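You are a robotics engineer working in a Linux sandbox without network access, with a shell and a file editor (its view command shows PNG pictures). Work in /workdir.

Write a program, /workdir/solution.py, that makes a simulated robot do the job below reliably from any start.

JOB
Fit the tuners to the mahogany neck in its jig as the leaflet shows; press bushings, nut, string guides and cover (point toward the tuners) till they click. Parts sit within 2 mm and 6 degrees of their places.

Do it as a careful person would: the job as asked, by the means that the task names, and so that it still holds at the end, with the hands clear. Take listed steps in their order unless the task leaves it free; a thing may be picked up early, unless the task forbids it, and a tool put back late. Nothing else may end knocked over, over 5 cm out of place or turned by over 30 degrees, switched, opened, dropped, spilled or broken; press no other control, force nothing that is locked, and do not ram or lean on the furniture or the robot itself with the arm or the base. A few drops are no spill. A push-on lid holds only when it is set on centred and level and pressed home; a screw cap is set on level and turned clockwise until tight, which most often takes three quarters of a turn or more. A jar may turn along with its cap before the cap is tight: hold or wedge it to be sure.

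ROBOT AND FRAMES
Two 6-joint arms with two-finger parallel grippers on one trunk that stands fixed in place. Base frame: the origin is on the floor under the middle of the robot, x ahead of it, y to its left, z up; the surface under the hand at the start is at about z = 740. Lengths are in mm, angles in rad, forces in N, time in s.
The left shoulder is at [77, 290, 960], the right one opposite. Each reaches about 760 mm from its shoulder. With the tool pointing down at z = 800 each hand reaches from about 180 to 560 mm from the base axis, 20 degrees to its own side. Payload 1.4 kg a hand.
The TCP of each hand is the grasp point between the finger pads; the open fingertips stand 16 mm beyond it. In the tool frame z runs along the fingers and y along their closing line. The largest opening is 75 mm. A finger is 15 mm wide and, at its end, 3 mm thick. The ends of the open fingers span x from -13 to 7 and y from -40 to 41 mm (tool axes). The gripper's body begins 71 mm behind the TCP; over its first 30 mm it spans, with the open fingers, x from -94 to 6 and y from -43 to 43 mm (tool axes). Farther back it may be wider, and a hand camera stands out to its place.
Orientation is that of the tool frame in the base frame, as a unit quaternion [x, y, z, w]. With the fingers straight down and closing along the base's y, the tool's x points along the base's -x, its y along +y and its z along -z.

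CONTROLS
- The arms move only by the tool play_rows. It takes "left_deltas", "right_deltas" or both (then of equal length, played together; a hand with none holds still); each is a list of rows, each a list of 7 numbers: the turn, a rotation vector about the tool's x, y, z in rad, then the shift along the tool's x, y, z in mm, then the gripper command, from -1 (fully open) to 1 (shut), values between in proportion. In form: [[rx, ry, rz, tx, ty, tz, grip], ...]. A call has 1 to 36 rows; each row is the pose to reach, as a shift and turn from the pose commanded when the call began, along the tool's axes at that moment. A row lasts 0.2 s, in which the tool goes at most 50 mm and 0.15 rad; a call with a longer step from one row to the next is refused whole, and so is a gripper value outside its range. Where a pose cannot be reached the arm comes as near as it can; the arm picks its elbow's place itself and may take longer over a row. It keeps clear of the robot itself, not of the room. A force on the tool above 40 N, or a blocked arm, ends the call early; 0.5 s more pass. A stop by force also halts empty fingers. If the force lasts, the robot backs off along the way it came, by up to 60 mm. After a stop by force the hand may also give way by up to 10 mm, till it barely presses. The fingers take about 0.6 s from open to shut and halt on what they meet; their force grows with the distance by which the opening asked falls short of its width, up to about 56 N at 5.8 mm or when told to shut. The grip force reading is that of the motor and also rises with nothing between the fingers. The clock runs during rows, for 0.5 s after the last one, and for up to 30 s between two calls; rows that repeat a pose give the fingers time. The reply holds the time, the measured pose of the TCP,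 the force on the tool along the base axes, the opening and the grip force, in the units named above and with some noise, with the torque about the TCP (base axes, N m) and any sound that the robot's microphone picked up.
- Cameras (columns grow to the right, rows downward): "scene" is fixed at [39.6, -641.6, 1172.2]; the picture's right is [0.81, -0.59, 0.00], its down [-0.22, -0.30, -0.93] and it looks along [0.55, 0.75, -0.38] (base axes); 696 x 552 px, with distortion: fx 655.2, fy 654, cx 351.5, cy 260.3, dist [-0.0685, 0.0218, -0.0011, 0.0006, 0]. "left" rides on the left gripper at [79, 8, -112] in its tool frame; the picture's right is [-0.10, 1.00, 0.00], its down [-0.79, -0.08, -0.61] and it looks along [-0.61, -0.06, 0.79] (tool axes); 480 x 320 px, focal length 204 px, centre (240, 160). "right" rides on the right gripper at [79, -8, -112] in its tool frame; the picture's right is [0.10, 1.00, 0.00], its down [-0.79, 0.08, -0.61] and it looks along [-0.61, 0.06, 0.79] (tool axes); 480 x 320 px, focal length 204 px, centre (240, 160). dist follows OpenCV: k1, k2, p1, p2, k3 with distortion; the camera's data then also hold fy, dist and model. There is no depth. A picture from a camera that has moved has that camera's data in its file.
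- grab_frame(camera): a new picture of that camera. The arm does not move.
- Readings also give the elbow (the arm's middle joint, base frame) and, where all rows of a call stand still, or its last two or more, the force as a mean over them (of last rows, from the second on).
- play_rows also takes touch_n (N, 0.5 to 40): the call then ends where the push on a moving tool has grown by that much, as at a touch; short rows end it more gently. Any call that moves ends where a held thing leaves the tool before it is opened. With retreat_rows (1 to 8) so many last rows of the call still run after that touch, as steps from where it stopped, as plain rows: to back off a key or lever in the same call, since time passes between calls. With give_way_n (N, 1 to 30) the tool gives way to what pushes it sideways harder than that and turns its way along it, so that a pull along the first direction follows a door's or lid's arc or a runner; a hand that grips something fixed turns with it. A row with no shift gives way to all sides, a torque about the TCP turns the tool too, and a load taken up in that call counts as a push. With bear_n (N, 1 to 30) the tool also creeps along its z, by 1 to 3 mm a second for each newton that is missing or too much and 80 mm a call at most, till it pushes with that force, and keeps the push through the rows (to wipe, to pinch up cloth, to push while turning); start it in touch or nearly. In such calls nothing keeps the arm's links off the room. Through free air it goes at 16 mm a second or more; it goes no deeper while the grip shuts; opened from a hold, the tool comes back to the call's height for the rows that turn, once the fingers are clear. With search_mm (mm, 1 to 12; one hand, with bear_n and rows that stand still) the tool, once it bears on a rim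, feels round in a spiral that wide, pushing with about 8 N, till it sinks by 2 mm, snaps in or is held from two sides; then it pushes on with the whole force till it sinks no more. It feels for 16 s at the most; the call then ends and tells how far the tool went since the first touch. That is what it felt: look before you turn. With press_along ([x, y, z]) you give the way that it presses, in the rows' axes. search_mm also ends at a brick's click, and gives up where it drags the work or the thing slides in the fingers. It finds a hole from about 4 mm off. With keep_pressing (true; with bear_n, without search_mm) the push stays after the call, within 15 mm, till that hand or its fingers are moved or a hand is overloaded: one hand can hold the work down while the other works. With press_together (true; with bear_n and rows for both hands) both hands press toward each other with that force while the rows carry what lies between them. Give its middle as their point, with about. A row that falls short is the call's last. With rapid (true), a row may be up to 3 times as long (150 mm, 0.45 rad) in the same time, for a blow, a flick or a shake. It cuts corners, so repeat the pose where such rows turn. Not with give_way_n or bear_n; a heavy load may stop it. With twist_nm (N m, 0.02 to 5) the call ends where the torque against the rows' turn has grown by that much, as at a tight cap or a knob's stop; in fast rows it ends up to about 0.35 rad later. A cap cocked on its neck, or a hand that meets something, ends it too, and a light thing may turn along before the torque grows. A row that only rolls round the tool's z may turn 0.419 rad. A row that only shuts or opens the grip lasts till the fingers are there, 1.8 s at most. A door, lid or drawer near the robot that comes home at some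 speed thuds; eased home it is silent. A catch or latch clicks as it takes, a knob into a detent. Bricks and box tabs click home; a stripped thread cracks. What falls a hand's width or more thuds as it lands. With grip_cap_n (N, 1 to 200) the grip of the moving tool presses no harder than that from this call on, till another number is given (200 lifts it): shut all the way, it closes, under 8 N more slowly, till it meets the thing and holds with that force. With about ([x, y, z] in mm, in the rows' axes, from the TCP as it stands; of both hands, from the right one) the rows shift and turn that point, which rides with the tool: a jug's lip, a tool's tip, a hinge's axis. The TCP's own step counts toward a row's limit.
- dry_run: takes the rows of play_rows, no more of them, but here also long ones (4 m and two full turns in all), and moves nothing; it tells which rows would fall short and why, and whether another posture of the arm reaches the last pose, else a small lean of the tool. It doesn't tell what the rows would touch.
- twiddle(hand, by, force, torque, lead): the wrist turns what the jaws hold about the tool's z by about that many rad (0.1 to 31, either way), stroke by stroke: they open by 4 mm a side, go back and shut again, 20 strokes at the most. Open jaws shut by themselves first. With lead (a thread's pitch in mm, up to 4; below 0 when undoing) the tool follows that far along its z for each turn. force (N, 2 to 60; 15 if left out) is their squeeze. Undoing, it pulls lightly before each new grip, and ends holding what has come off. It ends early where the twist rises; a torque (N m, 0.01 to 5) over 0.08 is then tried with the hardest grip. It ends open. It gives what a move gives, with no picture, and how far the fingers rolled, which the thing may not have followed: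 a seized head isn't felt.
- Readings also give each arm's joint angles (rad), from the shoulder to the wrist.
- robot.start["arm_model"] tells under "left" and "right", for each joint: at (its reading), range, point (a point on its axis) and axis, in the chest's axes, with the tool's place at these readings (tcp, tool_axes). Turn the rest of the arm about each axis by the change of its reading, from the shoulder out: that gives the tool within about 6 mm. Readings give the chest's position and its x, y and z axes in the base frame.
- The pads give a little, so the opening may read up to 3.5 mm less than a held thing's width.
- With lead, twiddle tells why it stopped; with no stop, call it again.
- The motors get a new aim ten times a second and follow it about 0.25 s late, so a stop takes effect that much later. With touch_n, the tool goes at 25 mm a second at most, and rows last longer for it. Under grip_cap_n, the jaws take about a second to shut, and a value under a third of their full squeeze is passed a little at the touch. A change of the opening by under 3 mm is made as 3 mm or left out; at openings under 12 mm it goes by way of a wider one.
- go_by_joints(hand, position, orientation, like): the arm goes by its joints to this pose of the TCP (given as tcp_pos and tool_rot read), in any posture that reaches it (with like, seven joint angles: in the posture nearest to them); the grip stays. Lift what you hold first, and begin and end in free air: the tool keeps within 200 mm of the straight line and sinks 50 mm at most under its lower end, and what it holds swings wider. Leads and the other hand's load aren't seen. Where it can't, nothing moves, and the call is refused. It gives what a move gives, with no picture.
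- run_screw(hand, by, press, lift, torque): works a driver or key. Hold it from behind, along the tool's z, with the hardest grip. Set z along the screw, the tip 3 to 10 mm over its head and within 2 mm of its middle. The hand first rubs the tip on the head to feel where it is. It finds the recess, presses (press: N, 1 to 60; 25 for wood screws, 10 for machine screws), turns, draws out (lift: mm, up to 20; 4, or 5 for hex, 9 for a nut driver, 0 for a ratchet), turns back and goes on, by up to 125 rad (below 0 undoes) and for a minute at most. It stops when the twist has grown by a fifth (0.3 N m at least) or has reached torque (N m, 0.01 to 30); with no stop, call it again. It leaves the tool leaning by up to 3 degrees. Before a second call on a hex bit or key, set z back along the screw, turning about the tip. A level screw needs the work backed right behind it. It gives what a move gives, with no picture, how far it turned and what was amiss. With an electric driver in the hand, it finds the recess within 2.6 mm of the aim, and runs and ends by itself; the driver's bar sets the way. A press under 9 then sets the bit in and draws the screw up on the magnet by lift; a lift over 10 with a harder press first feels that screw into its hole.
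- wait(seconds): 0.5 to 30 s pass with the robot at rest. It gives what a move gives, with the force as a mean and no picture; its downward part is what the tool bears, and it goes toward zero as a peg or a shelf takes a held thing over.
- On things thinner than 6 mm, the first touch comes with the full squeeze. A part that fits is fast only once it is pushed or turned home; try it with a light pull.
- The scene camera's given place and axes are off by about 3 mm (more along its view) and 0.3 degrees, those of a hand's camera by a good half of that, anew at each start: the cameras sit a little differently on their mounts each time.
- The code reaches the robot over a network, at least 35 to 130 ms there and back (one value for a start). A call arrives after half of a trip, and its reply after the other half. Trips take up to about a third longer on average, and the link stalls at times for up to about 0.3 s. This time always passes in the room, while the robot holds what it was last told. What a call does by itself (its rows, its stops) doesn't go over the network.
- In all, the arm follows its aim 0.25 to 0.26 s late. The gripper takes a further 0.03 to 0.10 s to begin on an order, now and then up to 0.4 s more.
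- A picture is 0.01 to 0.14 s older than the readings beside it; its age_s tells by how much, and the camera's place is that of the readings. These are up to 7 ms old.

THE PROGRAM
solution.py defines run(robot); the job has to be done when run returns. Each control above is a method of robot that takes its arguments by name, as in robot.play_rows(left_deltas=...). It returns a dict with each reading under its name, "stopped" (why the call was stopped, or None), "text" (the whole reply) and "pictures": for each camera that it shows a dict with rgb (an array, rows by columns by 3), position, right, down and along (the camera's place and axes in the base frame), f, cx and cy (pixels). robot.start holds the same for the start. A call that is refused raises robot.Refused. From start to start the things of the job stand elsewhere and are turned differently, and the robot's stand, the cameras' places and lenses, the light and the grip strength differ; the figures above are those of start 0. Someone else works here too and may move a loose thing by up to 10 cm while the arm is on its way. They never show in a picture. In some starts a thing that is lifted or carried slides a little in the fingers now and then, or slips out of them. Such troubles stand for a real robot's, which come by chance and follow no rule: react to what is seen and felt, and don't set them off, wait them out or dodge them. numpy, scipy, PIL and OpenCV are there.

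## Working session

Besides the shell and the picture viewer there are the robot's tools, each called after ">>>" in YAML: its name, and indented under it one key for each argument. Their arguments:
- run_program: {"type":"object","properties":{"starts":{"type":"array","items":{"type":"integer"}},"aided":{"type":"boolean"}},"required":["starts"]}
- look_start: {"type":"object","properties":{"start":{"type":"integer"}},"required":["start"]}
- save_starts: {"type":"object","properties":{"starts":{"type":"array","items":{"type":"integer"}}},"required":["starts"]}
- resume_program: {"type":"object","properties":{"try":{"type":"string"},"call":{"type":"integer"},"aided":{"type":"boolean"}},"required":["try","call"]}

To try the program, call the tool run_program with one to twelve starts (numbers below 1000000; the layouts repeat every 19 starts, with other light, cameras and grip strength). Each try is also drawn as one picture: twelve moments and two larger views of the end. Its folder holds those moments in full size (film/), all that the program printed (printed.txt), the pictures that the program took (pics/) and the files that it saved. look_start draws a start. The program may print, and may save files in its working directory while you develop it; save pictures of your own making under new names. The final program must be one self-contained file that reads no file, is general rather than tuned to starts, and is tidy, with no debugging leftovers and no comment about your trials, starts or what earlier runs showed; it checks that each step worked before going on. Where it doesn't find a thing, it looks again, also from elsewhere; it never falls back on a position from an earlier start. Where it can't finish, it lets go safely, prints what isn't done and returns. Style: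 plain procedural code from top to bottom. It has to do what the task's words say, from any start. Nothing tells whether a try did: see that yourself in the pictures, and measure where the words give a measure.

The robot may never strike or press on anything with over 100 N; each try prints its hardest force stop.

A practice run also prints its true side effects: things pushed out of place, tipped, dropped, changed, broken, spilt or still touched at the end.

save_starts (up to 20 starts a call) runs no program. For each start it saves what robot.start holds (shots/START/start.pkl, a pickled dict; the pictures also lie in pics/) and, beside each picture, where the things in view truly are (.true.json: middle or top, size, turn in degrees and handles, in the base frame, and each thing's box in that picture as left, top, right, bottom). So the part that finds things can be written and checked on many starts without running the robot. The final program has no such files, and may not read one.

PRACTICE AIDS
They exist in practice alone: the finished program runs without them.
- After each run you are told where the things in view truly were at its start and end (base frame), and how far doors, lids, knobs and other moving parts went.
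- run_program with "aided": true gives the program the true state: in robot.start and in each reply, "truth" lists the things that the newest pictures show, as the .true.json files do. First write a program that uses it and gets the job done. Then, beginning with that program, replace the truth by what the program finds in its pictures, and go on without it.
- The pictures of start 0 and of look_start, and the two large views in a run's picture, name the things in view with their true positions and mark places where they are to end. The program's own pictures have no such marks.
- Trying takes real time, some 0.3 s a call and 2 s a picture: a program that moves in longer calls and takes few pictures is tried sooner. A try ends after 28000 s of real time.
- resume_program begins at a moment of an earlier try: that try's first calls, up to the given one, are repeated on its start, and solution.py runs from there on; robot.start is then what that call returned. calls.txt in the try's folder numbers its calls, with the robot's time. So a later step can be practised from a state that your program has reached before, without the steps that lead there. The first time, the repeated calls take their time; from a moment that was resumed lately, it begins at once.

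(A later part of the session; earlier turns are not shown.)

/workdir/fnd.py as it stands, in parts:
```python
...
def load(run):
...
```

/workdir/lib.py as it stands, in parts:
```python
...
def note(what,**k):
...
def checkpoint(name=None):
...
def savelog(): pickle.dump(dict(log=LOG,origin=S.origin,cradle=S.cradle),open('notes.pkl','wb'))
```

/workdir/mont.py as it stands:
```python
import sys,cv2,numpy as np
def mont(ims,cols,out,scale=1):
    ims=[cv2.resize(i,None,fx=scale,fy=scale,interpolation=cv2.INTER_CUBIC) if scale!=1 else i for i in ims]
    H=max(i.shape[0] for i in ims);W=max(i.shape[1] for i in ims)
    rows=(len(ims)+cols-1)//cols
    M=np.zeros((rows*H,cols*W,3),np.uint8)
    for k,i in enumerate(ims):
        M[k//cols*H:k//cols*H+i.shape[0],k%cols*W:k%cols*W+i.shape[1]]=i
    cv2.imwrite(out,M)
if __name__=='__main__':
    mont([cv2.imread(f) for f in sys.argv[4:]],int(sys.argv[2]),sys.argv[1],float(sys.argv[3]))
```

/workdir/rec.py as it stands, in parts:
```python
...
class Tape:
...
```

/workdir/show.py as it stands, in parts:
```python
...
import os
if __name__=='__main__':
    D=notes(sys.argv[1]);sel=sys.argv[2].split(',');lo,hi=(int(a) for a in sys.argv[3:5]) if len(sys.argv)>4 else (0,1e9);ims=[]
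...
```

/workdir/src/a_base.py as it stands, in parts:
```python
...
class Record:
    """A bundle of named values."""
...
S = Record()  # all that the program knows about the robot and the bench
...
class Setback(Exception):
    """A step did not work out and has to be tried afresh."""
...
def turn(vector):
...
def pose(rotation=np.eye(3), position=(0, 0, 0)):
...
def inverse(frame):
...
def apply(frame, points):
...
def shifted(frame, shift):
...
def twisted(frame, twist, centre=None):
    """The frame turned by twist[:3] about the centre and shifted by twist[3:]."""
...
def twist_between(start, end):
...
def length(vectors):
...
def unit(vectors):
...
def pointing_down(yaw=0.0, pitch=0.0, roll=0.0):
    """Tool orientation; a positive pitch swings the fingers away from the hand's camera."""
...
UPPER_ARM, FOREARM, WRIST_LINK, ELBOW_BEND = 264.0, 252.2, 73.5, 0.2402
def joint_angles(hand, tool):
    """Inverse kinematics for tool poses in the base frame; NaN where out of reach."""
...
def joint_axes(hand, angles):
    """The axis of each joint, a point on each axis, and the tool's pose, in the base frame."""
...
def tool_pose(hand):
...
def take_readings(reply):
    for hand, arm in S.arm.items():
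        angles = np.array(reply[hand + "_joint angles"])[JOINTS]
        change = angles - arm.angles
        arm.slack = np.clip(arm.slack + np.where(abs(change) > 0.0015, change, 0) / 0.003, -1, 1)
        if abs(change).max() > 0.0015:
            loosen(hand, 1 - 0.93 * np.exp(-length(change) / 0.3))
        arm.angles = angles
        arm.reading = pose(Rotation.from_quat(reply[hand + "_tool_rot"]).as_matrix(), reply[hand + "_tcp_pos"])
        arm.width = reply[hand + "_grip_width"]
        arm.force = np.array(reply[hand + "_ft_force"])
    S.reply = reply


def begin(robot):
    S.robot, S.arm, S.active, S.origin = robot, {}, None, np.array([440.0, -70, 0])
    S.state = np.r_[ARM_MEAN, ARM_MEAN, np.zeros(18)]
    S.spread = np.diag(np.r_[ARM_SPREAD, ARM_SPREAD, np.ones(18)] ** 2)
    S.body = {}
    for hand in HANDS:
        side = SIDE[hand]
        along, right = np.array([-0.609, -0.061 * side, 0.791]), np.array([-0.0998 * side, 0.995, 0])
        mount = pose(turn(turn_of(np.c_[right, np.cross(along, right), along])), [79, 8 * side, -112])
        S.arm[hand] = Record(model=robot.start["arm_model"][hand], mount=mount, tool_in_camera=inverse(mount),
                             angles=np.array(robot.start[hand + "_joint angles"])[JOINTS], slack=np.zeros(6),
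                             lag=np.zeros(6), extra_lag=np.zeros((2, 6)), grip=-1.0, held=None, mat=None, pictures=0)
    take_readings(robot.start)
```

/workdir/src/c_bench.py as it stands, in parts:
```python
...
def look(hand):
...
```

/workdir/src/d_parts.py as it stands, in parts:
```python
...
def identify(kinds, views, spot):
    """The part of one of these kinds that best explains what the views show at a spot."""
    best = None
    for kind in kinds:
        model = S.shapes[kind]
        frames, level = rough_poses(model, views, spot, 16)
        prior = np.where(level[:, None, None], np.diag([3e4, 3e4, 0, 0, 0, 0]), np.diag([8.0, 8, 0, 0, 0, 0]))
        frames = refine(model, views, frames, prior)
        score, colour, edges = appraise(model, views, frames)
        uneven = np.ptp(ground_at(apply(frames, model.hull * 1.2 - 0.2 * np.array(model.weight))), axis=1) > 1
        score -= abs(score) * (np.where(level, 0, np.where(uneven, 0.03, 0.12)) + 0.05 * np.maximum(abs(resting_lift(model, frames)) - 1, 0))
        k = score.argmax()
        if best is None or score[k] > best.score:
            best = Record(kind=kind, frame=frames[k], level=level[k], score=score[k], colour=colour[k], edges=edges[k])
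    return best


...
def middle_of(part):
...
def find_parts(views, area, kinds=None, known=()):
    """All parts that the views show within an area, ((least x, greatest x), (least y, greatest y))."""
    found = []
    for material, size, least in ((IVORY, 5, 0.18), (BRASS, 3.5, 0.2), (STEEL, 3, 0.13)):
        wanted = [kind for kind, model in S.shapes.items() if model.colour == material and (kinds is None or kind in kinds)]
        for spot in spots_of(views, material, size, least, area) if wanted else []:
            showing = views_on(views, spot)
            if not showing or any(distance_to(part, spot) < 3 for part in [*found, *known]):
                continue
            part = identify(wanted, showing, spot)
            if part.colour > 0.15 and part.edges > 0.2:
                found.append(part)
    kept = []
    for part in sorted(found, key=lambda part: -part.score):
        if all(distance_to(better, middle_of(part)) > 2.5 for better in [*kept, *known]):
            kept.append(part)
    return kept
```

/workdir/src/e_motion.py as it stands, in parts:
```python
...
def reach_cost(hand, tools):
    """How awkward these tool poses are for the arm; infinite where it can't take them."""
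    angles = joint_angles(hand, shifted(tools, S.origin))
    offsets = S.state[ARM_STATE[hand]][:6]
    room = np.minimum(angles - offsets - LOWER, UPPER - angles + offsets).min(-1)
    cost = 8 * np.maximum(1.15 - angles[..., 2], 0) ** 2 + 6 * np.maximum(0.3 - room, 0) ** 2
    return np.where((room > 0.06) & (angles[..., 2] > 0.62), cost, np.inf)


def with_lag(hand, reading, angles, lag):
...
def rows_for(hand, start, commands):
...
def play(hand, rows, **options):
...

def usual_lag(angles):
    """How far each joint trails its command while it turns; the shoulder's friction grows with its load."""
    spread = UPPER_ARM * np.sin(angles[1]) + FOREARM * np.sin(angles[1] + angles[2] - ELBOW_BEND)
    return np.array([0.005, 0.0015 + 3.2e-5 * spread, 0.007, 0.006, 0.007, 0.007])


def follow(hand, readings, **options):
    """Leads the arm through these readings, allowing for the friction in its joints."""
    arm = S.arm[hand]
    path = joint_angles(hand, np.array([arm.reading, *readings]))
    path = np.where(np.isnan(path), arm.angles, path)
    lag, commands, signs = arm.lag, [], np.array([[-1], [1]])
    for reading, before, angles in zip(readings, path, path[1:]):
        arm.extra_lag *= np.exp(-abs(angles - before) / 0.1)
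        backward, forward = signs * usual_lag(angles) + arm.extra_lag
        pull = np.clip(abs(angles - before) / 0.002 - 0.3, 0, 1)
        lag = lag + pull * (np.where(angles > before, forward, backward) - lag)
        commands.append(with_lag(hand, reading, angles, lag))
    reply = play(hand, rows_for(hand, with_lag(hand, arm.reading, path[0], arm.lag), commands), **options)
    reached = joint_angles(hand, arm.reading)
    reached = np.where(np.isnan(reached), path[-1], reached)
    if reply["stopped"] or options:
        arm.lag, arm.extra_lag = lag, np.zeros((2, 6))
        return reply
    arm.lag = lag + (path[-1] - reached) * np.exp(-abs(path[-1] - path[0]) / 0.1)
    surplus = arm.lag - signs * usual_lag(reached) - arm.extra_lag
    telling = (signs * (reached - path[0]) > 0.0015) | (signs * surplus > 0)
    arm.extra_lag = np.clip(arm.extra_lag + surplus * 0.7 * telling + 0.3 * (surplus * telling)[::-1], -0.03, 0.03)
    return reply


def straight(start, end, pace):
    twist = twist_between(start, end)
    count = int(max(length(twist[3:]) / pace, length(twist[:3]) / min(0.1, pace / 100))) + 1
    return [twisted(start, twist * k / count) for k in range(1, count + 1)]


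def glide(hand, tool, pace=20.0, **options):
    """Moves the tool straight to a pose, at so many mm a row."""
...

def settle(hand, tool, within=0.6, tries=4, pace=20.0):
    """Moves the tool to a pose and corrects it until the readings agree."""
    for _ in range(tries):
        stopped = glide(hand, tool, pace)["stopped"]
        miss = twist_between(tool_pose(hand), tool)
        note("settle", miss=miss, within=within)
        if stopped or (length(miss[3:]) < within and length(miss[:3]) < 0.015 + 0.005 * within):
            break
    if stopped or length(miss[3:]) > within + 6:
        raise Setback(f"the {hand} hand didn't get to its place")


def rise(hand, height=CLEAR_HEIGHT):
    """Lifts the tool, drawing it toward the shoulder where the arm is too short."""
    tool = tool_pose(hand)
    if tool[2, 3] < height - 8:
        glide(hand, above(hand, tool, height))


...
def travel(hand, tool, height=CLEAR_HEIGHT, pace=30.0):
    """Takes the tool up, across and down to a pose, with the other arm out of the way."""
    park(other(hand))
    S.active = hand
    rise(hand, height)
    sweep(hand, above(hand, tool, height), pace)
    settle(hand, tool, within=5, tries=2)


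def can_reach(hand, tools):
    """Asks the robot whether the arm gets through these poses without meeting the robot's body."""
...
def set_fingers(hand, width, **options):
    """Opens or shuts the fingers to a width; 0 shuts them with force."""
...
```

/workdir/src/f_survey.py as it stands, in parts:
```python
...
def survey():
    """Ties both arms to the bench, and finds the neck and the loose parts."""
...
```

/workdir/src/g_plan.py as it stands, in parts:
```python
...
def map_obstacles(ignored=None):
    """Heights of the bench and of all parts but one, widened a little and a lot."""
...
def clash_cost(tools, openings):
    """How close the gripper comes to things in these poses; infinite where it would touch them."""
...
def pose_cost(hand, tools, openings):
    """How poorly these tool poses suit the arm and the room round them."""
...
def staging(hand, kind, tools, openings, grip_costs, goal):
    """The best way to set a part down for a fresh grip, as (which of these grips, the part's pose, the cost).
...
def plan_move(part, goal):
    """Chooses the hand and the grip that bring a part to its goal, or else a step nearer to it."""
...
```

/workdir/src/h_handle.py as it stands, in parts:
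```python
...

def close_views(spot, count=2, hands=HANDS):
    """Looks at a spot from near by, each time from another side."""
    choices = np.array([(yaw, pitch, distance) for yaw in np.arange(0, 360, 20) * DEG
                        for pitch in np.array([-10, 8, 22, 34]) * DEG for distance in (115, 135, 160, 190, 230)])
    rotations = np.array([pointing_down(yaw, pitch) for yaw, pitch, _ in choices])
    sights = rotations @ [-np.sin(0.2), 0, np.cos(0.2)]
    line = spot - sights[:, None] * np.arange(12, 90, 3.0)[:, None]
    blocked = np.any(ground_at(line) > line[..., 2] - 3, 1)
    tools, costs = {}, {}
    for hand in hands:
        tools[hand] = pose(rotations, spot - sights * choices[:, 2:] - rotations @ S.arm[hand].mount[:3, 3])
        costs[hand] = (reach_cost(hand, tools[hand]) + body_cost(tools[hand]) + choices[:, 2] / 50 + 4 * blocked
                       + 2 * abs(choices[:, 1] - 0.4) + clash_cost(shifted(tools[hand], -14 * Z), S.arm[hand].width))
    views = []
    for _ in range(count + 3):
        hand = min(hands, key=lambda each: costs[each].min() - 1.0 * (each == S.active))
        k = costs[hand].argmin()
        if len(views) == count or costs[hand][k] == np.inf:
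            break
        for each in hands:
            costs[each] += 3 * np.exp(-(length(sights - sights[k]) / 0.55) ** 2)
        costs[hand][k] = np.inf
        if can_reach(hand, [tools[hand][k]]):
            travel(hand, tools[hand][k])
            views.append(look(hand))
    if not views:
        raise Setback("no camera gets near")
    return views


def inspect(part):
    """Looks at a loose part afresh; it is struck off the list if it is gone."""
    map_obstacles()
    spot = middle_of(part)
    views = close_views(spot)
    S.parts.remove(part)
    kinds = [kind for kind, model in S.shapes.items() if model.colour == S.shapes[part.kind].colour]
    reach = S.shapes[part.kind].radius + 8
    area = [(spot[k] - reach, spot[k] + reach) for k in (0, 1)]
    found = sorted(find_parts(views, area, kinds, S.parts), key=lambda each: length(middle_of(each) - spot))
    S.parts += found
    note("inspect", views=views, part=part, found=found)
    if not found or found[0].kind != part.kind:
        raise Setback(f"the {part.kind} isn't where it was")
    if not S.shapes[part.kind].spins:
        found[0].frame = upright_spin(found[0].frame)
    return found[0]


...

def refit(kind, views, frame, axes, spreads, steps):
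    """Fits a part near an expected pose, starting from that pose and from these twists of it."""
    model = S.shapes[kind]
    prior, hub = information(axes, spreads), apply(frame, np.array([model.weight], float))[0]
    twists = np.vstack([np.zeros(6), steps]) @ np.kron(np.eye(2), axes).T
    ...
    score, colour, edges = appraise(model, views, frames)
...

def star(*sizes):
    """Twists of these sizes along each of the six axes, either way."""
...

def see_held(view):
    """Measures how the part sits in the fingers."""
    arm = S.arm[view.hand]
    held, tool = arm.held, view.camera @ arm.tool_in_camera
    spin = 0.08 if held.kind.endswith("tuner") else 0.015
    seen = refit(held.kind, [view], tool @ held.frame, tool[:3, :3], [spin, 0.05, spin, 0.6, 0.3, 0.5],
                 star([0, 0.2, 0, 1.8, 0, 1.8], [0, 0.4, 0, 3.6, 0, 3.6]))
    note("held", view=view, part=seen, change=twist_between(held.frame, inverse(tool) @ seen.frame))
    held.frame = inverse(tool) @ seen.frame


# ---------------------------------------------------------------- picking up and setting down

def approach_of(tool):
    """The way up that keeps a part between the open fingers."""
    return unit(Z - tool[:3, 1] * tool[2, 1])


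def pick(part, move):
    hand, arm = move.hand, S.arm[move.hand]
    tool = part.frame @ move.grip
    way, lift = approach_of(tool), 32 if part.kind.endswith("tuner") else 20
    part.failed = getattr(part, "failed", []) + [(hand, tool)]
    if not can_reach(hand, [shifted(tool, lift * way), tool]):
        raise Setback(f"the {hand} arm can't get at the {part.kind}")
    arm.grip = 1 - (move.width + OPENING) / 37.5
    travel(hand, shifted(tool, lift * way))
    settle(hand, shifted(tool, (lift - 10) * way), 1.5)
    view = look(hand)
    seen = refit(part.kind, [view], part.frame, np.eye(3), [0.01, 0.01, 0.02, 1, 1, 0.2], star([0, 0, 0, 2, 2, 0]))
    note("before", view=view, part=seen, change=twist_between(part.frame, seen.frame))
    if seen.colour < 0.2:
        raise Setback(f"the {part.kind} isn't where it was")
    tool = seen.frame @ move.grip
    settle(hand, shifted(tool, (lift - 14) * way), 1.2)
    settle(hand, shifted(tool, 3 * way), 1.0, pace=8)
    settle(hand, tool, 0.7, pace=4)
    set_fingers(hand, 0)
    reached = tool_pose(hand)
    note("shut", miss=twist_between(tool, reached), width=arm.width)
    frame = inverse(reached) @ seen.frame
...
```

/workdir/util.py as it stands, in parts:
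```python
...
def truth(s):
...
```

```bash
cd /workdir; python3 - <<'E'
p='src/e_motion.py';s=open(p).read()
i=s.index('def usual_lag');j=s.index('def straight')
s=s[:i]+'''def usual_lag(angles):
    """How far each joint trails its command while it turns; the shoulder's friction grows with its load."""
    spread = UPPER_ARM * np.sin(angles[1]) + FOREARM * np.sin(angles[1] + angles[2] - ELBOW_BEND)
    return np.array([0.004, 0.003 + 2.4e-5 * spread, 0.007, 0.006, 0.006, 0.006])


def follow(hand, readings, **options):
    """Leads the arm through these readings, allowing for the friction in its joints.

    arm.lag is where each joint's command stands in the band within which friction holds the joint
    still. A joint is taken across that band only for a turn that is worth it.
    """
    arm = S.arm[hand]
    path = joint_angles(hand, np.array([arm.reading, *readings]))
    path = np.where(np.isnan(path), arm.angles, path)
    lag, commands, farthest = arm.lag, [], path[0]
    for reading, before, angles in zip(readings, path, path[1:]):
        ahead = path[min(len(commands) + 4, len(path) - 1)] - before
        pull = np.clip(abs(ahead) / S.worth - 1, 0, 1) * (ahead * (angles - before) > 0)
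        lag = lag + pull * (np.sign(ahead) * usual_lag(angles) - lag)
        commands.append(with_lag(hand, reading, angles, lag))
    reply = play(hand, rows_for(hand, with_lag(hand, arm.reading, path[0], arm.lag), commands), **options)
    reached = joint_angles(hand, arm.reading)
    if not (reply["stopped"] or options or np.isnan(reached).any()):
        band, moved = usual_lag(reached), reached - path[0]
        lag = np.clip(lag + path[-1] - reached, -band, band)
        lag = np.where((moved * (path[-1] - path[0]) > 0) & (abs(moved) > S.moved) & (lag * moved > 0), np.sign(moved) * band, lag)
    arm.lag = lag
    return reply


'''+s[j:]
open(p,'w').write(s)
p='src/a_base.py';s=open(p).read()
s=s.replace("lag=np.zeros(6), extra_lag=np.zeros((2, 6)), grip","lag=np.zeros(6), grip")
open(p,'w').write(s)
E
cat > solution.py <<'E'
import os;os.environ['OMP_NUM_THREADS']='1';os.environ['OPENBLAS_NUM_THREADS']='1'
import sys;sys.path.insert(0,'/workdir')
from lib import *
def run(robot):
  begin(robot);S.origin=np.zeros(3);S.state[:]=0;S.moved=np.array([1.5,2,4,4,3,3])*1e-3;S.worth=.002
  for hand,pos,yaw,pitch in (('right',(430,-100,830),.4,0),('right',(600,-100,830),.2,.5),('left',(330,300,830),1.,.2),('left',(500,0,830),-.4,.45)):
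    C=pose(pointing_down(yaw,pitch),pos);travel(hand,shifted(C,Z*30))
    for worth in ([.7,.7,1,1,1,1],[.7,3,4,4,1.5,2],[.7,30,30,30,1.5,2]):
        rng=np.random.default_rng(1);o=[]
        for rep in range(6):
            S.worth=.002;T=shifted(C,np.r_[rng.normal(size=2)*4,0]);glide(hand,shifted(T,Z*35));glide(hand,shifted(T,Z*14),8);row=[]
            T=shifted(T,np.r_[rng.normal(size=2)*.7,0]);S.worth=np.array(worth)*1e-3
            for dz in (7,3,1,0):
                glide(hand,shifted(T,Z*dz),3);row.append(twist_between(tool_pose(hand),shifted(T,Z*dz))[3:])
            o.append(row)
        o=np.array(o);print(S.arm[hand].angles[2],'xy',np.sqrt((o[...,:2]**2).sum(2).mean(0)).round(1),'z',np.sqrt((o[...,2]**2).mean(0)).round(1),o[:,-1,2].mean().round(1))
E
```

```text
(no output)
```

>>> run_program:
  starts: [0]
  aided: true

```text
start 0: the program ran to its end; ended at 486 s after 445 calls; force stops 0; side effects: none; picture: runs/014_start0/film.png
truly, at the start (base frame, mm): mahogany neck middle [605.0, 210.0, 777.0], turned -89.0 degrees; bass side tuner middle [390.0, -178.0, 767.0], turned -9.0 degrees; bass side tuner middle [501.0, -172.0, 767.0], turned 24.0 degrees; bass side tuner middle [565.0, -140.0, 767.0], turned -104.0 degrees; treble side tuner middle [362.0, -264.0, 767.0], turned -27.0 degrees; treble side tuner middle [474.0, -252.0, 767.0], turned -153.0 degrees; treble side tuner middle [578.0, -270.0, 767.0], turned 39.0 degrees; tuner bushing middle [352.0, 190.0, 753.0], turned 86.0 degrees; tuner bushing middle [398.0, 351.0, 744.0], turned 168.0 degrees; tuner bushing middle [396.0, -75.0, 744.0], turned -90.0 degrees; tuner bushing middle [382.0, 43.0, 753.0], turned 158.0 degrees; tuner bushing middle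 [392.0, 246.0, 746.0], turned 94.0 degrees; tuner bushing middle [375.0, -12.0, 753.0], turned -56.0 degrees; bone nut middle [395.0, 410.0, 742.0], turned 178.0 degrees; truss rod cover middle [332.0, 259.0, 751.0], turned 0.0 degrees; string guide middle [317.0, 328.0, 744.0], turned 25.0 degrees
truly, at the end (base frame, mm): mahogany neck middle [605.0, 210.0, 777.0], turned -89.0 degrees; bass side tuner middle [390.0, -178.0, 767.0], turned -9.0 degrees; bass side tuner middle [501.0, -172.0, 767.0], turned 24.0 degrees; bass side tuner middle [565.0, -140.0, 767.0], turned -104.0 degrees; treble side tuner middle [362.0, -264.0, 767.0], turned -27.0 degrees; treble side tuner middle [474.0, -252.0, 767.0], turned -153.0 degrees; treble side tuner middle [578.0, -270.0, 767.0], turned 39.0 degrees; tuner bushing middle [352.0, 190.0, 753.0], turned 86.0 degrees; tuner bushing middle [398.0, 351.0, 744.0], turned 168.0 degrees; tuner bushing middle [396.0, -75.0, 744.0], turned -90.0 degrees; tuner bushing middle [382.0, 43.0, 753.0], turned 158.0 degrees; tuner bushing middle [392.0, 246.0, 746.0], turned 94.0 degrees; tuner bushing middle [375.0, -12.0, 753.0], turned -56.0 degrees; bone nut middle [395.0, 410.0, 742.0], turned 178.0 degrees; truss rod cover middle [332.0, 259.0, 751.0], turned 0.0 degrees; string guide middle [317.0, 328.0, 744.0], turned 25.0 degrees
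1.204 xy [1.6 2.  1.7 1.7] z [2.  1.6 1.5 1.5] 0.7
1.203 xy [1.2 1.  1.3 1.7] z [0.6 0.7 1.  1.9] 1.2
1.185 xy [0.7 1.1 1.7 1.5] z [0.5 1.1 1.7 1.4] 1.3
0.859 xy [1.5 2.2 1.5 1.8] z [3.3 3.1 1.9 2. ] -0.3
0.855 xy [1.6 1.6 1.5 1.9] z [2.2 1.4 1.1 1.2] -0.1
0.862 xy [2.7 1.9 1.3 1.5] z [5.2 4.6 2.6 2.1] 1.0
2.262 xy [1.  0.9 0.9 0.5] z [0.6 0.4 0.6 0.6] 0.0
2.265 xy [1.3 0.8 0.9 0.7] z [1.2 0.4 0.7 0.7] 0.3
2.267 xy [0.7 0.7 0.8 1. ] z [0.4 0.5 0.5 0.9] 0.8
1.168 xy [1.3 1.4 1.1 1.2] z [2.4 1.6 1.6 1.6] 1.4
1.161 xy [1.8 2.  1.4 1.5] z [2.1 2.4 1.8 1.1] 0.5
1.161 xy [1.3 1.3 1.  1.7] z [1.9 2.2 1.3 2.1] 1.9
```

```bash
cd /workdir; python3 - <<'E'
p='src/e_motion.py';s=open(p).read()
i=s.index('def usual_lag');j=s.index('def straight')
s=s[:i]+'''def friction_band(angles):
    """How far each joint trails its command while it turns; the shoulder's friction grows with its load."""
    spread = UPPER_ARM * np.sin(angles[1]) + FOREARM * np.sin(angles[1] + angles[2] - ELBOW_BEND)
    return np.array([0.004, 0.004 + 2.4e-5 * spread, 0.007, 0.006, 0.006, 0.006])


def follow(hand, readings, **options):
    """Leads the arm through these readings, allowing for the friction in its joints.

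    arm.lag tells where each joint's command stands in the band within which the joint sticks.
    """
    arm = S.arm[hand]
    path = joint_angles(hand, np.array([arm.reading, *readings]))
    path = np.where(np.isnan(path), arm.angles, path)
    lag, commands = arm.lag, []
    for reading, before, angles in zip(readings, path, path[1:]):
        pull = np.clip(abs(angles - before) / 0.001 - 0.3, 0, 1)
        lag = lag + pull * (np.sign(angles - before) * friction_band(angles) - lag)
        commands.append(with_lag(hand, reading, angles, lag))
    reply = play(hand, rows_for(hand, with_lag(hand, arm.reading, path[0], arm.lag), commands), **options)
    arm.lag = lag
    return reply


def jacobian(hand, point):
    """The twist about a point of the tool that each joint makes."""
    arm = S.arm[hand]
    axes, points, _ = joint_axes(hand, arm.angles)
    lever = (arm.reading @ np.r_[point, 1])[:3] - points
    return np.c_[axes, np.cross(axes, lever)].T


def nudge(hand, tool, point=12 * Z, stiffness=70.0, pace=3.0, **options):
    """A small move that brings a point of the tool to its place, at the cost of a slight turn.

    Turning a joint backward is unsure, so joints that would have to are left out where others can do the job.
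    """
    arm, now = S.arm[hand], tool_pose(hand)
    miss = twist_between(now @ pose(position=point), tool @ pose(position=point))
    weights = np.r_[np.broadcast_to(stiffness, 3), 1, 1, 1]
    slopes, band = jacobian(hand, point) * weights[:, None], friction_band(arm.angles)
    best = (np.inf, None)
    for used in np.ndindex((2,) * 6):
        active = slopes * used
        step = np.linalg.solve(active.T @ active + 400 * np.eye(6), active.T @ (weights * miss))
        doubt = (0.14 * abs(np.sign(step) * band - arm.lag) + 0.0003) * used
        cost = np.sum((weights * miss - active @ step) ** 2) + np.sum((slopes * doubt) ** 2) + 400 * step @ step
        best = min(best, (cost, step), key=lambda option: option[0])
    step, start, angles = best[1], arm.reading, arm.angles
    lag = np.where(step != 0, np.sign(step) * band, arm.lag)
    count = int(length(miss[3:]) / pace) + 1
    commands = [with_lag(hand, start, angles, lag + step * (k + 1) / count) for k in range(count)]
    reply = play(hand, rows_for(hand, with_lag(hand, start, angles, arm.lag), commands), **options)
    moved = arm.angles - angles
    kept = np.clip(lag + step - moved, -band, band)
    arm.lag = np.where((moved * step > 0) & (abs(moved) > 0.0025), lag, kept)
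    return reply


'''+s[j:]
open(p,'w').write(s)
E
cat > simarm.py <<'E'
from lib import *
class Sim:
    def __init__(s,seed):
        s.start=start(0);s.g=np.random.default_rng(seed);s.k=s.g.uniform(.8,1.25,6);s.nz=np.zeros(3);s.rep=dict(s.start);s.rep['stopped']=None
    def put(s,hand,C): s.C=C;s.q=joint_angles(hand,C);s.F=inverse(joint_axes(hand,s.q)[2])@C;return s.out(hand)
    def out(s,hand):
        R=joint_axes(hand,s.q)[2]@s.F;r=s.rep
        r[hand+'_tcp_pos']=(R[:3,3]+s.g.normal(size=3)*.03).round(1);r[hand+'_tool_rot']=Rotation.from_matrix(R[:3,:3]).as_quat().round(3);r[hand+'_joint angles']=np.insert((s.q/.0016).round()*.0016,2,0).round(3);return r
    def play_rows(s,**k):
        hand='left' if 'left_deltas' in k else 'right';C0=s.C
        for row in k[hand+'_deltas']:
            N=C0@pose(turn(row[:3]),row[3:6]);tw=twist_between(s.C,N)
            for i in (.5,1):
                a=np.exp(-(length(tw[3:])+100*length(tw[:3]))/2/4);s.nz=a*s.nz+np.sqrt(1-a*a)*s.g.normal(size=3)*.5
                c=joint_angles(hand,shifted(twisted(s.C,tw*i),s.nz));b=friction_band(s.q)*s.k;s.q=np.clip(s.q,c-b,c+b)
            s.C=N
        return s.out(hand)
def test(fn,steps,reps=25):
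  for hand,pos,yaw,pitch in (('right',(430,-100,830),.4,0),('right',(600,-100,830),.2,.5),('left',(330,300,830),1.,.2),('left',(500,0,830),-.4,.45)):
    o=[];C=pose(pointing_down(yaw,pitch),pos)
    for rep in range(reps):
        R=Sim(rep);begin(R);S.origin=np.zeros(3);S.state[:]=0;rng=R.g
        take_readings(R.put(hand,shifted(C,Z*35)));T=shifted(C,np.r_[rng.normal(size=2)*3,0]);glide(hand,shifted(T,Z*14),8);row=[]
        T=shifted(T,np.r_[rng.normal(size=2)*.7,0]);P=pose(position=12*Z)
        for dz in steps:
            fn(hand,shifted(T,Z*dz));row.append(twist_between(tool_pose(hand)@P,shifted(T,Z*dz)@P))
        o.append(row)
    o=np.array(o);print('%.2f'%S.arm[hand].angles[2],'xy',np.sqrt((o[...,3:5]**2).sum(2).mean(0)).round(1),'z',np.sqrt((o[...,5]**2).mean(0)).round(1),o[:,-1,5].mean().round(1),'deg',(np.sqrt((o[:,-1,:3]**2).sum(1).mean())/DEG).round(1))
if __name__=='__main__':
    test(lambda h,T:glide(h,T,3),(7,3,1,0));print()
    test(nudge,(7,3,1,0));print()
    test(nudge,(6,2,2,2,2))
E
python3 simarm.py
```

```text
1.24 xy [1.  0.9 1.2 1. ] z [0.9 0.8 0.9 1.1] -0.1 deg 0.2
0.92 xy [1.3 1.2 1.2 1.2] z [2.8 2.2 2.1 2.6] -0.4 deg 0.3
2.29 xy [1.2 0.9 1.  1.1] z [0.7 0.6 0.6 0.5] -0.0 deg 0.2
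1.19 xy [1.2 0.9 0.8 1.2] z [1.2 1.1 1.2 1.5] -0.3 deg 0.2

1.23 xy [1.2 1.2 1.1 0.9] z [1.3 0.9 1.  0.8] 0.2 deg 0.5
0.96 xy [1.5 1.  1.  1.4] z [2.5 1.4 1.9 1.8] -0.2 deg 0.6
2.28 xy [1.1 0.7 0.8 0.7] z [0.7 0.6 0.5 0.5] 0.1 deg 0.2
1.19 xy [1.1 1.  0.9 1. ] z [1.3 1.3 1.1 1.1] 0.4 deg 0.5

1.22 xy [1.2 1.3 0.8 0.7 0.5] z [1.3 1.  0.8 0.8 0.7] 0.4 deg 0.5
0.95 xy [1.6 1.  1.3 1.6 0.9] z [2.6 1.5 2.  1.8 1.4] 0.1 deg 0.6
2.28 xy [1.2 0.8 0.5 0.5 0.4] z [0.7 0.6 0.6 0.7 0.7] 0.5 deg 0.3
1.19 xy [1.  1.  0.7 1.  0.6] z [1.2 1.3 1.3 1.2 0.7] 0.2 deg 0.5
```

```bash
cd /workdir
python3 - <<'E'
from lib import *
begin(Record(start=start(0)));S.origin=np.zeros(3);S.state[:]=0
for s in range(19):
    n=[t for t in truth(s) if 'neck' in t['name']][0];c=np.array(n['centre'])+[0,15,0];o=[]
    for roll in (0,10,20,28,35):
        best=(0,)
        for yaw in (90,-90):
            for pitch in range(-30,31,10):
                T=pose(turn(-Y*roll*DEG)@pointing_down(yaw*DEG,pitch*DEG),c)@pose(position=-8*Z)
                if reach_cost('left',T)<np.inf: best=max(best,(round(float(joint_angles('left',T)[2])-abs(pitch)*.002,2),yaw,pitch))
        o.append(best)
    print(s,c,n['yaw'],o)
E
```

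```text
0 [605. 225. 777.] -89.0 [(0,), (0.92, 90, 0), (1.31, 90, 0), (1.54, 90, 0), (1.7, 90, 0)]
1 [514. 282. 777.] -91.0 [(1.34, 90, 0), (1.63, 90, 0), (1.87, 90, 0), (2.04, 90, 10), (2.17, 90, 10)]
2 [483.  69. 777.] -89.0 [(1.51, 90, -30), (1.71, 90, -30), (1.89, 90, -20), (2.02, 90, -20), (2.12, 90, -20)]
3 [564. 245. 777.] -92.0 [(0.9, 90, 0), (1.3, 90, 0), (1.59, 90, 0), (1.79, 90, 0), (1.93, 90, 0)]
4 [518. 216. 777.] -90.0 [(1.31, 90, 0), (1.6, 90, 0), (1.85, 90, 0), (2.02, 90, 0), (2.15, 90, 0)]
5 [598. 140. 777.] -90.0 [(0,), (0.94, 90, -20), (1.29, 90, -10), (1.5, 90, -10), (1.66, 90, 0)]
6 [637. 241. 777.] -88.0 [(0,), (0,), (1.05, 90, 0), (1.33, 90, 0), (1.51, 90, 0)]
7 [552. 112. 777.] -90.0 [(1.02, 90, -30), (1.31, 90, -20), (1.56, 90, -10), (1.74, 90, -10), (1.87, 90, -10)]
8 [520. 246. 777.] -91.0 [(1.3, 90, 0), (1.6, 90, 0), (1.85, 90, 0), (2.02, 90, 0), (2.15, 90, 0)]
9 [661. 175. 777.] -90.0 [(0,), (0,), (0.69, -90, 30), (1.07, 90, 0), (1.3, 90, 0)]
10 [586. 216. 777.] -91.0 [(0,), (1.11, 90, 0), (1.44, 90, 0), (1.65, 90, 0), (1.81, 90, 0)]
11 [663. 295. 777.] -91.0 [(0,), (0,), (0.73, 90, 10), (1.11, 90, 10), (1.33, 90, 10)]
12 [665. 239. 777.] -90.0 [(0,), (0,), (0.7, 90, 0), (1.09, 90, 0), (1.32, 90, 0)]
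13 [652. 212. 777.] -90.0 [(0,), (0,), (0.86, 90, 0), (1.19, 90, 0), (1.4, 90, 0)]
14 [685. 243. 777.] -88.0 [(0,), (0,), (0,), (0.88, 90, 0), (1.16, 90, 0)]
15 [513.  61. 777.] -89.0 [(1.3, 90, -30), (1.53, 90, -30), (1.72, 90, -20), (1.86, 90, -20), (1.97, 90, -20)]
16 [678. 197. 777.] -93.0 [(0,), (0,), (0,), (0.93, 90, 0), (1.19, 90, 0)]
17 [559. 195. 777.] -91.0 [(0.95, 90, -10), (1.31, 90, 0), (1.6, 90, 0), (1.79, 90, 0), (1.93, 90, 0)]
18 [582. 238. 777.] -93.0 [(0.63, 90, 0), (1.15, 90, 0), (1.48, 90, 0), (1.68, 90, 0), (1.84, 90, 0)]
```

```bash
cd /workdir; python3 - <<'E'
p='src/e_motion.py';s=open(p).read()
s=s.replace('''    cost = 8 * np.maximum(1.15 - angles[..., 2], 0) ** 2 + 6 * np.maximum(0.3 - room, 0) ** 2''','''    cost = 5 * np.maximum(1.55 - angles[..., 2], 0) ** 2 + 12 * np.maximum(0.3 - room, 0) ** 2''')
i=s.index('def settle');j=s.index('def rise')
s=s[:i]+'''def miss_of(hand, tool, point=12 * Z):
    """How far a point of the tool is from where it would be in this pose."""
    return (tool @ np.r_[point, 1] - tool_pose(hand) @ np.r_[point, 1])[:3]


def settle(hand, tool, across=0.8, along=1.0, tries=3, point=12 * Z, **options):
    """Nudges the tool until its point is so near its place, sideways and in height."""
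    for _ in range(tries):
        miss = miss_of(hand, tool, point)
        if length(miss[:2]) < across and abs(miss[2]) < along:
            return True
        stopped = nudge(hand, tool, point, **options)["stopped"]
        note("settle", miss=miss_of(hand, tool, point), across=across)
        if stopped:
            break
    miss = miss_of(hand, tool, point)
    return length(miss[:2]) < across and abs(miss[2]) < along


'''+s[j:]
s=s.replace('''    settle(hand, tool, within=5, tries=2)
''','''    for _ in range(2):
        if length(miss_of(hand, tool)) > 5 and glide(hand, tool, pace * 2 / 3)["stopped"]:
            raise Setback(f"the {hand} hand was stopped")
    if length(miss_of(hand, tool)) > 10:
        raise Setback(f"the {hand} hand didn't get to its place")
''')
open(p,'w').write(s)

p='src/h_handle.py';s=open(p).read()
i=s.index('def see_held')
s=s[:i]+'''def see_held(view):
    """Checks how the part sits in the fingers; a clear sign is needed that it has slid."""
    arm = S.arm[view.hand]
    held, tool = arm.held, view.camera @ arm.tool_in_camera
    spin = 0.03 if held.kind.endswith("tuner") else 0.006
    still = refit(held.kind, [view], tool @ held.expected, tool[:3, :3], [spin, 0.012, spin, 0.3, 0.15, 0.2])
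    slid = refit(held.kind, [view], tool @ held.expected, tool[:3, :3], [spin, 0.08, spin, 0.8, 0.15, 0.8],
                 star([0, 0.2, 0, 1.8, 0, 1.8], [0, 0.4, 0, 3.6, 0, 3.6]))
    note("held", view=view, part=still, change=twist_between(held.expected, inverse(tool) @ still.frame), gain=slid.edges - still.edges,
         slid=twist_between(held.expected, inverse(tool) @ slid.frame))
    if slid.edges > still.edges + 0.12 and slid.score > still.score:
        held.expected = held.frame = inverse(tool) @ slid.frame
    else:
        held.frame = twisted(held.frame, twist_between(held.frame, inverse(tool) @ still.frame) / 2)


# ---------------------------------------------------------------- picking up and setting down

def approach_of(tool):
    """The way up that keeps a part between the open fingers."""
    return unit(Z - tool[:3, 1] * tool[2, 1])


def squeezed(kind, frame, grip):
    """A part's pose in the tool frame once the pads have lined it up as the grip intends."""
    closing = grip[:3, 1]
    wanted = frame[:3, :3].T @ Y
    closing = unit(wanted * [1, 1, 0]) if kind not in ("nut", "cover") else closing
    centre = apply(frame, grip[None, :3, 3] + 12 * grip[:3, 2])[0]
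    frame = twisted(frame, np.r_[np.cross(frame[:3, :3] @ closing, Y), 0, 0, 0], centre)
    return shifted(frame, Y * (inverse(grip)[1, 3] - frame[1, 3]))


def check_grip(hand):
    """Notices when the part has left the fingers."""
    arm = S.arm[hand]
    if not arm.held.width - 4.5 < arm.width < arm.held.width + 2.5 or arm.width < 2.5:
        note("lost", width=arm.width)
        raise Setback(f"the {arm.held.kind} isn't in the fingers as it should be")


def pick(part, move):
    hand, arm = move.hand, S.arm[move.hand]
    tool = part.frame @ move.grip
    way, height = approach_of(tool), 28 if part.kind.endswith("tuner") else 17
    part.failed = getattr(part, "failed", []) + [(hand, tool)]
    if not can_reach(hand, [shifted(tool, height * way), tool]):
        raise Setback(f"the {hand} arm can't get at the {part.kind}")
    arm.grip = 1 - (move.width + OPENING) / 37.5
    travel(hand, shifted(tool, (height + 4) * way))
    settle(hand, shifted(tool, height * way), 2.5, 3, 2, pace=6)
    view = look(hand)
    seen = refit(part.kind, [view], part.frame, np.eye(3), [0.01, 0.01, 0.02, 1, 1, 0.1], star([0, 0, 0, 2, 2, 0]))
    note("before", view=view, part=seen, change=twist_between(part.frame, seen.frame))
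    if seen.colour < 0.1 or seen.edges < 0.15:
        raise Setback(f"the {part.kind} isn't where it was")
    tool = seen.frame @ move.grip
    settle(hand, shifted(tool, (height - 7) * way), 1.5, 3, 3, pace=5)
    settle(hand, shifted(tool, 4 * way), 1.5, 2, 2, pace=5)
    settle(hand, tool, 1.2, 0.7, 4)
    set_fingers(hand, 0)
    reached = tool_pose(hand)
    note("shut", miss=twist_between(tool, reached), width=arm.width)
    frame = squeezed(part.kind, inverse(reached) @ seen.frame, move.grip)
    arm.held = Record(kind=part.kind, frame=frame, expected=frame, width=move.width, source=part)
    S.parts.remove(part)
    check_grip(hand)
    glide(hand, shifted(reached, 25 * way), 8)
    check_grip(hand)
    see_held(look(hand))


def hold_over(hand, goals, height):
    """Brings the held part over the handiest of these goals, and gives that goal."""
    held = S.arm[hand].held
    map_obstacles()
    tools = goals @ inverse(held.frame)
    costs = pose_cost(hand, shifted(tools, 1.5 * Z), held.width + OPENING)
    for k in np.argsort(costs)[:4]:
        if costs[k] < np.inf and can_reach(hand, [shifted(tools[k], height * Z), tools[k]]):
            travel(hand, shifted(tools[k], (height + 6) * Z))
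            settle(hand, shifted(tools[k], height * Z), 2, 2, 2, pace=6)
            check_grip(hand)
            see_held(look(hand))
            return goals[k]
    raise Setback(f"the {held.kind} can't be brought to its place in this grip")


def bring(hand, frame, across, along, tries):
    """Nudges the held part to a pose, minding its foot most; gives how far the foot is then off."""
    held = S.arm[hand].held
    tool, foot = frame @ inverse(held.frame), held.frame[:3, 3]
    settle(hand, tool, across, along, tries, foot)
    return -miss_of(hand, tool, foot)


def let_go(hand):
    """Opens the fingers a little and lifts them clear."""
    arm = S.arm[hand]
    tool = tool_pose(hand)
    part = Record(kind=arm.held.kind, frame=tool @ arm.held.frame, fitted=False)
    set_fingers(hand, max(arm.held.width + OPENING, 13))
    arm.held = None
    S.parts.append(part)
    glide(hand, shifted(tool, 30 * approach_of(tool)), 6)
    return part


def set_aside(hand, goal):
    """Sets the held part down where it can be gripped afresh."""
    held = S.arm[hand].held
    map_obstacles()
    _, frame, cost = staging(hand, held.kind, inverse(held.frame)[None], np.array([held.width + OPENING]), np.zeros(1), goal)
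    if cost == np.inf:
        raise Setback(f"there is nowhere to set the {held.kind} down")
    hold_over(hand, frame[None], 12)
    bring(hand, shifted(frame, 4 * Z), 2, 1.5, 2)
    bring(hand, shifted(frame, -0.5 * Z), 2, 0.8, 2)
    let_go(hand)


def fetch(kind, goal):
    """Gets a loose part of this kind into a hand, in a grip that serves to bring it to the goal."""
    for _ in range(5):
        loose = [part for part in S.parts if part.kind == kind and not part.fitted]
        if not loose:
            raise Setback(f"no loose {kind} is in sight")
        part = inspect(min(loose, key=lambda part: length(middle_of(part) - goal[:3, 3]) + 300 * len(getattr(part, "failed", []))
                           - 1000 * (part is S.parts[-1])))
        map_obstacles(part)
        move = plan_move(part, goal)
        note("plan", move=move)
        pick(part, move)
        if move.direct:
            return move.hand
        set_aside(move.hand, goal)
    raise Setback(f"the {kind} won't come to hand")
'''
s=s.replace('''def refit(kind, views, frame, axes, spreads, steps):''','''def refit(kind, views, frame, axes, spreads, steps=np.zeros((0, 6))):''')
s=s.replace('''    choices = np.array([(yaw, pitch, distance) for yaw in np.arange(0, 360, 20) * DEG
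                        for pitch in np.array([-10, 8, 22, 34]) * DEG for distance in (115, 135, 160, 190, 230)])
    rotations = np.array([pointing_down(yaw, pitch) for yaw, pitch, _ in choices])
    sights = rotations @ [-np.sin(0.2), 0, np.cos(0.2)]
''','''    choices = np.array([(yaw, pitch, distance) for yaw in np.arange(0, 360, 20) * DEG
                        for pitch in np.array([-10, 8, 22, 34]) * DEG for distance in (115, 135, 160, 190, 230) if distance > 3.5 * radius])
    rotations = np.array([pointing_down(yaw, pitch) for yaw, pitch, _ in choices])
    sights = rotations @ [-np.sin(0.24), 0, np.cos(0.24)]
''').replace("def close_views(spot, count=2, hands=HANDS):","def close_views(spot, radius, count=2, hands=HANDS):")
s=s.replace('''                       + 2 * abs(choices[:, 1] - 0.4) + clash_cost(shifted(tools[hand], -14 * Z), S.arm[hand].width))
''','''                       + 2 * abs(choices[:, 1] - 0.4) + clash_cost(shifted(tools[hand], -14 * Z), S.arm[hand].width)
                       + 3 * np.exp(-landmarks_in(tools[hand] @ S.arm[hand].mount) / 10))
''').replace("costs[hand] = (reach_cost(hand, tools[hand]) +","costs[hand] = (0.4 * reach_cost(hand, tools[hand]) +")
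s=s.replace('''def close_views(''','''def landmarks_in(cameras):
    """Roughly how many landmarks each of these cameras would have near by in its picture."""
    frames = np.array([S.body[name] for name in BODY_STATE] + [np.eye(4)])[S.marks[::6, 16].astype(int)]
    local = apply(inverse(cameras), apply(frames, S.marks[::6, None, :3])[:, 0])
    x, y, depth = np.moveaxis(local, -1, 0)
    return np.sum((abs(x) < 1.1 * depth) & (y > -0.75 * depth) & (y < 0.2 * depth) & (depth < 300), 1)


def close_views(''',1)
s=s.replace('''    spot = middle_of(part)
    views = close_views(spot)
''','''    spot = middle_of(part)
    views = close_views(apply(part.frame, S.shapes[part.kind].hull).mean(0), S.shapes[part.kind].radius)
''')
open(p,'w').write(s)
p='src/d_parts.py';s=open(p).read()
s=s.replace("best = Record(kind=kind, frame=frames[k], level=level[k], score=score[k], colour=colour[k], edges=edges[k])","best = Record(kind=kind, frame=frames[k], level=level[k], score=score[k], colour=colour[k], edges=edges[k], fitted=False)")
s=s.replace("if part.colour > 0.15 and part.edges > 0.2:","if part.colour > 0.15 and part.edges > 0.12 and part.colour + 3 * part.edges > 0.95:")
open(p,'w').write(s)
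E
cat > src/i_job.py <<'E'


# ---------------------------------------------------------------- the tuners

POCKET_FLOOR, POCKET_DEPTH = 759.3, 5.7


def tuner_goal(x, y):
    return pose(turn(Z * np.pi * (x < 0)), (x, y, POCKET_FLOOR))


def seat_tuner(x, y):
    kind, goal = "far tuner" if x > 0 else "near tuner", tuner_goal(x, y)
    hand = fetch(kind, goal)
    hold_over(hand, goal[None], POCKET_DEPTH + 7)
    for _ in range(4):
        bring(hand, shifted(goal, (POCKET_DEPTH + 2.5) * Z), 0.6, 1.5, 5)
        bring(hand, shifted(goal, 3 * Z), 0.6, 1.2, 2)
        off = bring(hand, goal, 0.5, 0.5, 3)
        note("seated", off=off)
        check_grip(hand)
        if off[2] < 2:
            break
        glide(hand, shifted(tool_pose(hand), 8 * Z), 4)
        see_held(look(hand))
    else:
        raise Setback("the tuner won't go into its pocket")
    part = let_go(hand)
    view = look(hand)
    seen = refit(kind, [view], goal, np.eye(3), [0.01, 0.01, 0.05, 1, 1, 0.2], star([0, 0, 0, 2, 2, 0]))
    note("after", view=view, part=seen, off=twist_between(goal, seen.frame))
    part.frame, part.fitted = seen.frame, True
E
cat > solution.py <<'E'
import os;os.environ['OMP_NUM_THREADS']='1';os.environ['OPENBLAS_NUM_THREADS']='1'
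import sys;sys.path.insert(0,'/workdir')
from lib import *
from rec import Tape
def run(robot):
    robot=Tape(robot);begin(robot);t0=time.time()
    try:
        survey();checkpoint('survey')
        for x,y in sorted(POSTS,key=lambda p:(-p[0],-p[1])):
            try: seat_tuner(x,y);checkpoint()
            except Setback as e: note('setback',e=e);print(e);break
    finally: savelog();print(robot.n,'%.0fs'%(time.time()-t0))
E
python3 -c "import solution"
```

```text
(no output)
```

>>> run_program:
  starts: [0,9]
  aided: true

```text
start 0: the program ran to its end; ended at 195 s after 164 calls; force stops 0; side effects: none; picture: runs/015_start0/film.png
truly, at the start (base frame, mm): mahogany neck middle [605.0, 210.0, 777.0], turned -89.0 degrees; bass side tuner middle [390.0, -178.0, 767.0], turned -9.0 degrees; bass side tuner middle [501.0, -172.0, 767.0], turned 24.0 degrees; bass side tuner middle [565.0, -140.0, 767.0], turned -104.0 degrees; treble side tuner middle [362.0, -264.0, 767.0], turned -27.0 degrees; treble side tuner middle [474.0, -252.0, 767.0], turned -153.0 degrees; treble side tuner middle [578.0, -270.0, 767.0], turned 39.0 degrees; tuner bushing middle [352.0, 190.0, 753.0], turned 86.0 degrees; tuner bushing middle [398.0, 351.0, 744.0], turned 168.0 degrees; tuner bushing middle [396.0, -75.0, 744.0], turned -90.0 degrees; tuner bushing middle [382.0, 43.0, 753.0], turned 158.0 degrees; tuner bushing middle [392.0, 246.0, 746.0], turned 94.0 degrees; tuner bushing middle [375.0, -12.0, 753.0], turned -56.0 degrees; bone nut middle [395.0, 410.0, 742.0], turned 178.0 degrees; truss rod cover middle [332.0, 259.0, 751.0], turned 0.0 degrees; string guide middle [317.0, 328.0, 744.0], turned 25.0 degrees
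truly, at the end (base frame, mm): mahogany neck middle [605.0, 210.0, 777.0], turned -89.0 degrees; bass side tuner middle [390.0, -178.0, 767.0], turned -9.0 degrees; bass side tuner middle [501.0, -172.0, 767.0], turned 24.0 degrees; bass side tuner middle [528.0, 21.0, 777.0], turned -88.0 degrees; treble side tuner middle [362.0, -264.0, 767.0], turned -27.0 degrees; treble side tuner middle [474.0, -252.0, 767.0], turned -153.0 degrees; treble side tuner middle [578.0, -270.0, 767.0], turned 39.0 degrees; tuner bushing middle [352.0, 190.0, 753.0], turned 86.0 degrees; tuner bushing middle [396.0, -75.0, 744.0], turned -90.0 degrees; tuner bushing middle [382.0, 43.0, 753.0], turned 158.0 degrees; tuner bushing middle [392.0, 246.0, 746.0], turned 94.0 degrees; tuner bushing middle [375.0, -12.0, 753.0], turned -56.0 degrees; string guide middle [409.0, 133.0, 744.0], turned 160.0 degrees; tuner board middle [483.0, -207.0, 744.0], turned -91.0 degrees; fittings board middle [362.0, 170.0, 748.0], turned -90.0 degrees; neck jig middle [492.0, 222.0, 755.0], turned -90.0 degrees
the right arm can't get at the far tuner
164 95s

start 9: the program ran to its end; ended at 156 s after 114 calls; force stops 0; side effects: tn tuner0 is still touched; picture: runs/015_start9/film.png
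truly, at the start (base frame, mm): mahogany neck middle [661.0, 160.0, 777.0], turned -90.0 degrees; bass side tuner middle [462.0, -184.0, 767.0], turned 70.0 degrees; bass side tuner middle [542.0, -220.0, 767.0], turned -95.0 degrees; bass side tuner middle [638.0, -207.0, 767.0], turned -46.0 degrees; treble side tuner middle [459.0, -293.0, 767.0], turned -35.0 degrees; treble side tuner middle [555.0, -276.0, 767.0], turned -175.0 degrees; treble side tuner middle [626.0, -357.0, 762.0], turned -155.0 degrees; tuner bushing middle [418.0, 195.0, 753.0], turned 150.0 degrees; tuner bushing middle [406.0, 226.0, 754.0], turned 86.0 degrees; tuner bushing middle [409.0, 115.0, 753.0], turned 93.0 degrees; tuner bushing middle [435.0, -25.0, 753.0], turned 5.0 degrees; tuner bushing middle [394.0, -24.0, 753.0], turned -77.0 degrees; tuner bushing middle [398.0, -80.0, 753.0], turned 77.0 degrees; bone nut middle [387.0, 370.0, 751.0], turned -179.0 degrees; truss rod cover middle [441.0, 280.0, 751.0], turned 140.0 degrees; string guide middle [449.0, 164.0, 748.0], turned 16.0 degrees
truly, at the end (base frame, mm): mahogany neck middle [661.0, 160.0, 777.0], turned -90.0 degrees; bass side tuner middle [464.0, -183.0, 791.0], turned 72.0 degrees; bass side tuner middle [542.0, -220.0, 767.0], turned -95.0 degrees; bass side tuner middle [638.0, -207.0, 767.0], turned -46.0 degrees; treble side tuner middle [459.0, -293.0, 767.0], turned -35.0 degrees; treble side tuner middle [620.0, -285.0, 767.0], turned -176.0 degrees; treble side tuner middle [626.0, -357.0, 762.0], turned -155.0 degrees; tuner bushing middle [418.0, 195.0, 753.0], turned 150.0 degrees; tuner bushing middle [406.0, 226.0, 754.0], turned 86.0 degrees; tuner bushing middle [409.0, 115.0, 753.0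], turned 93.0 degrees; tuner bushing middle [435.0, -25.0, 753.0], turned 5.0 degrees; tuner bushing middle [394.0, -24.0, 753.0], turned -77.0 degrees; tuner bushing middle [398.0, -80.0, 753.0], turned 77.0 degrees; bone nut middle [387.0, 370.0, 751.0], turned -179.0 degrees; truss rod cover middle [441.0, 280.0, 751.0], turned 140.0 degrees; string guide middle [449.0, 164.0, 748.0], turned 16.0 degrees
the far tuner can't be brought to its place in this grip
114 86s
```

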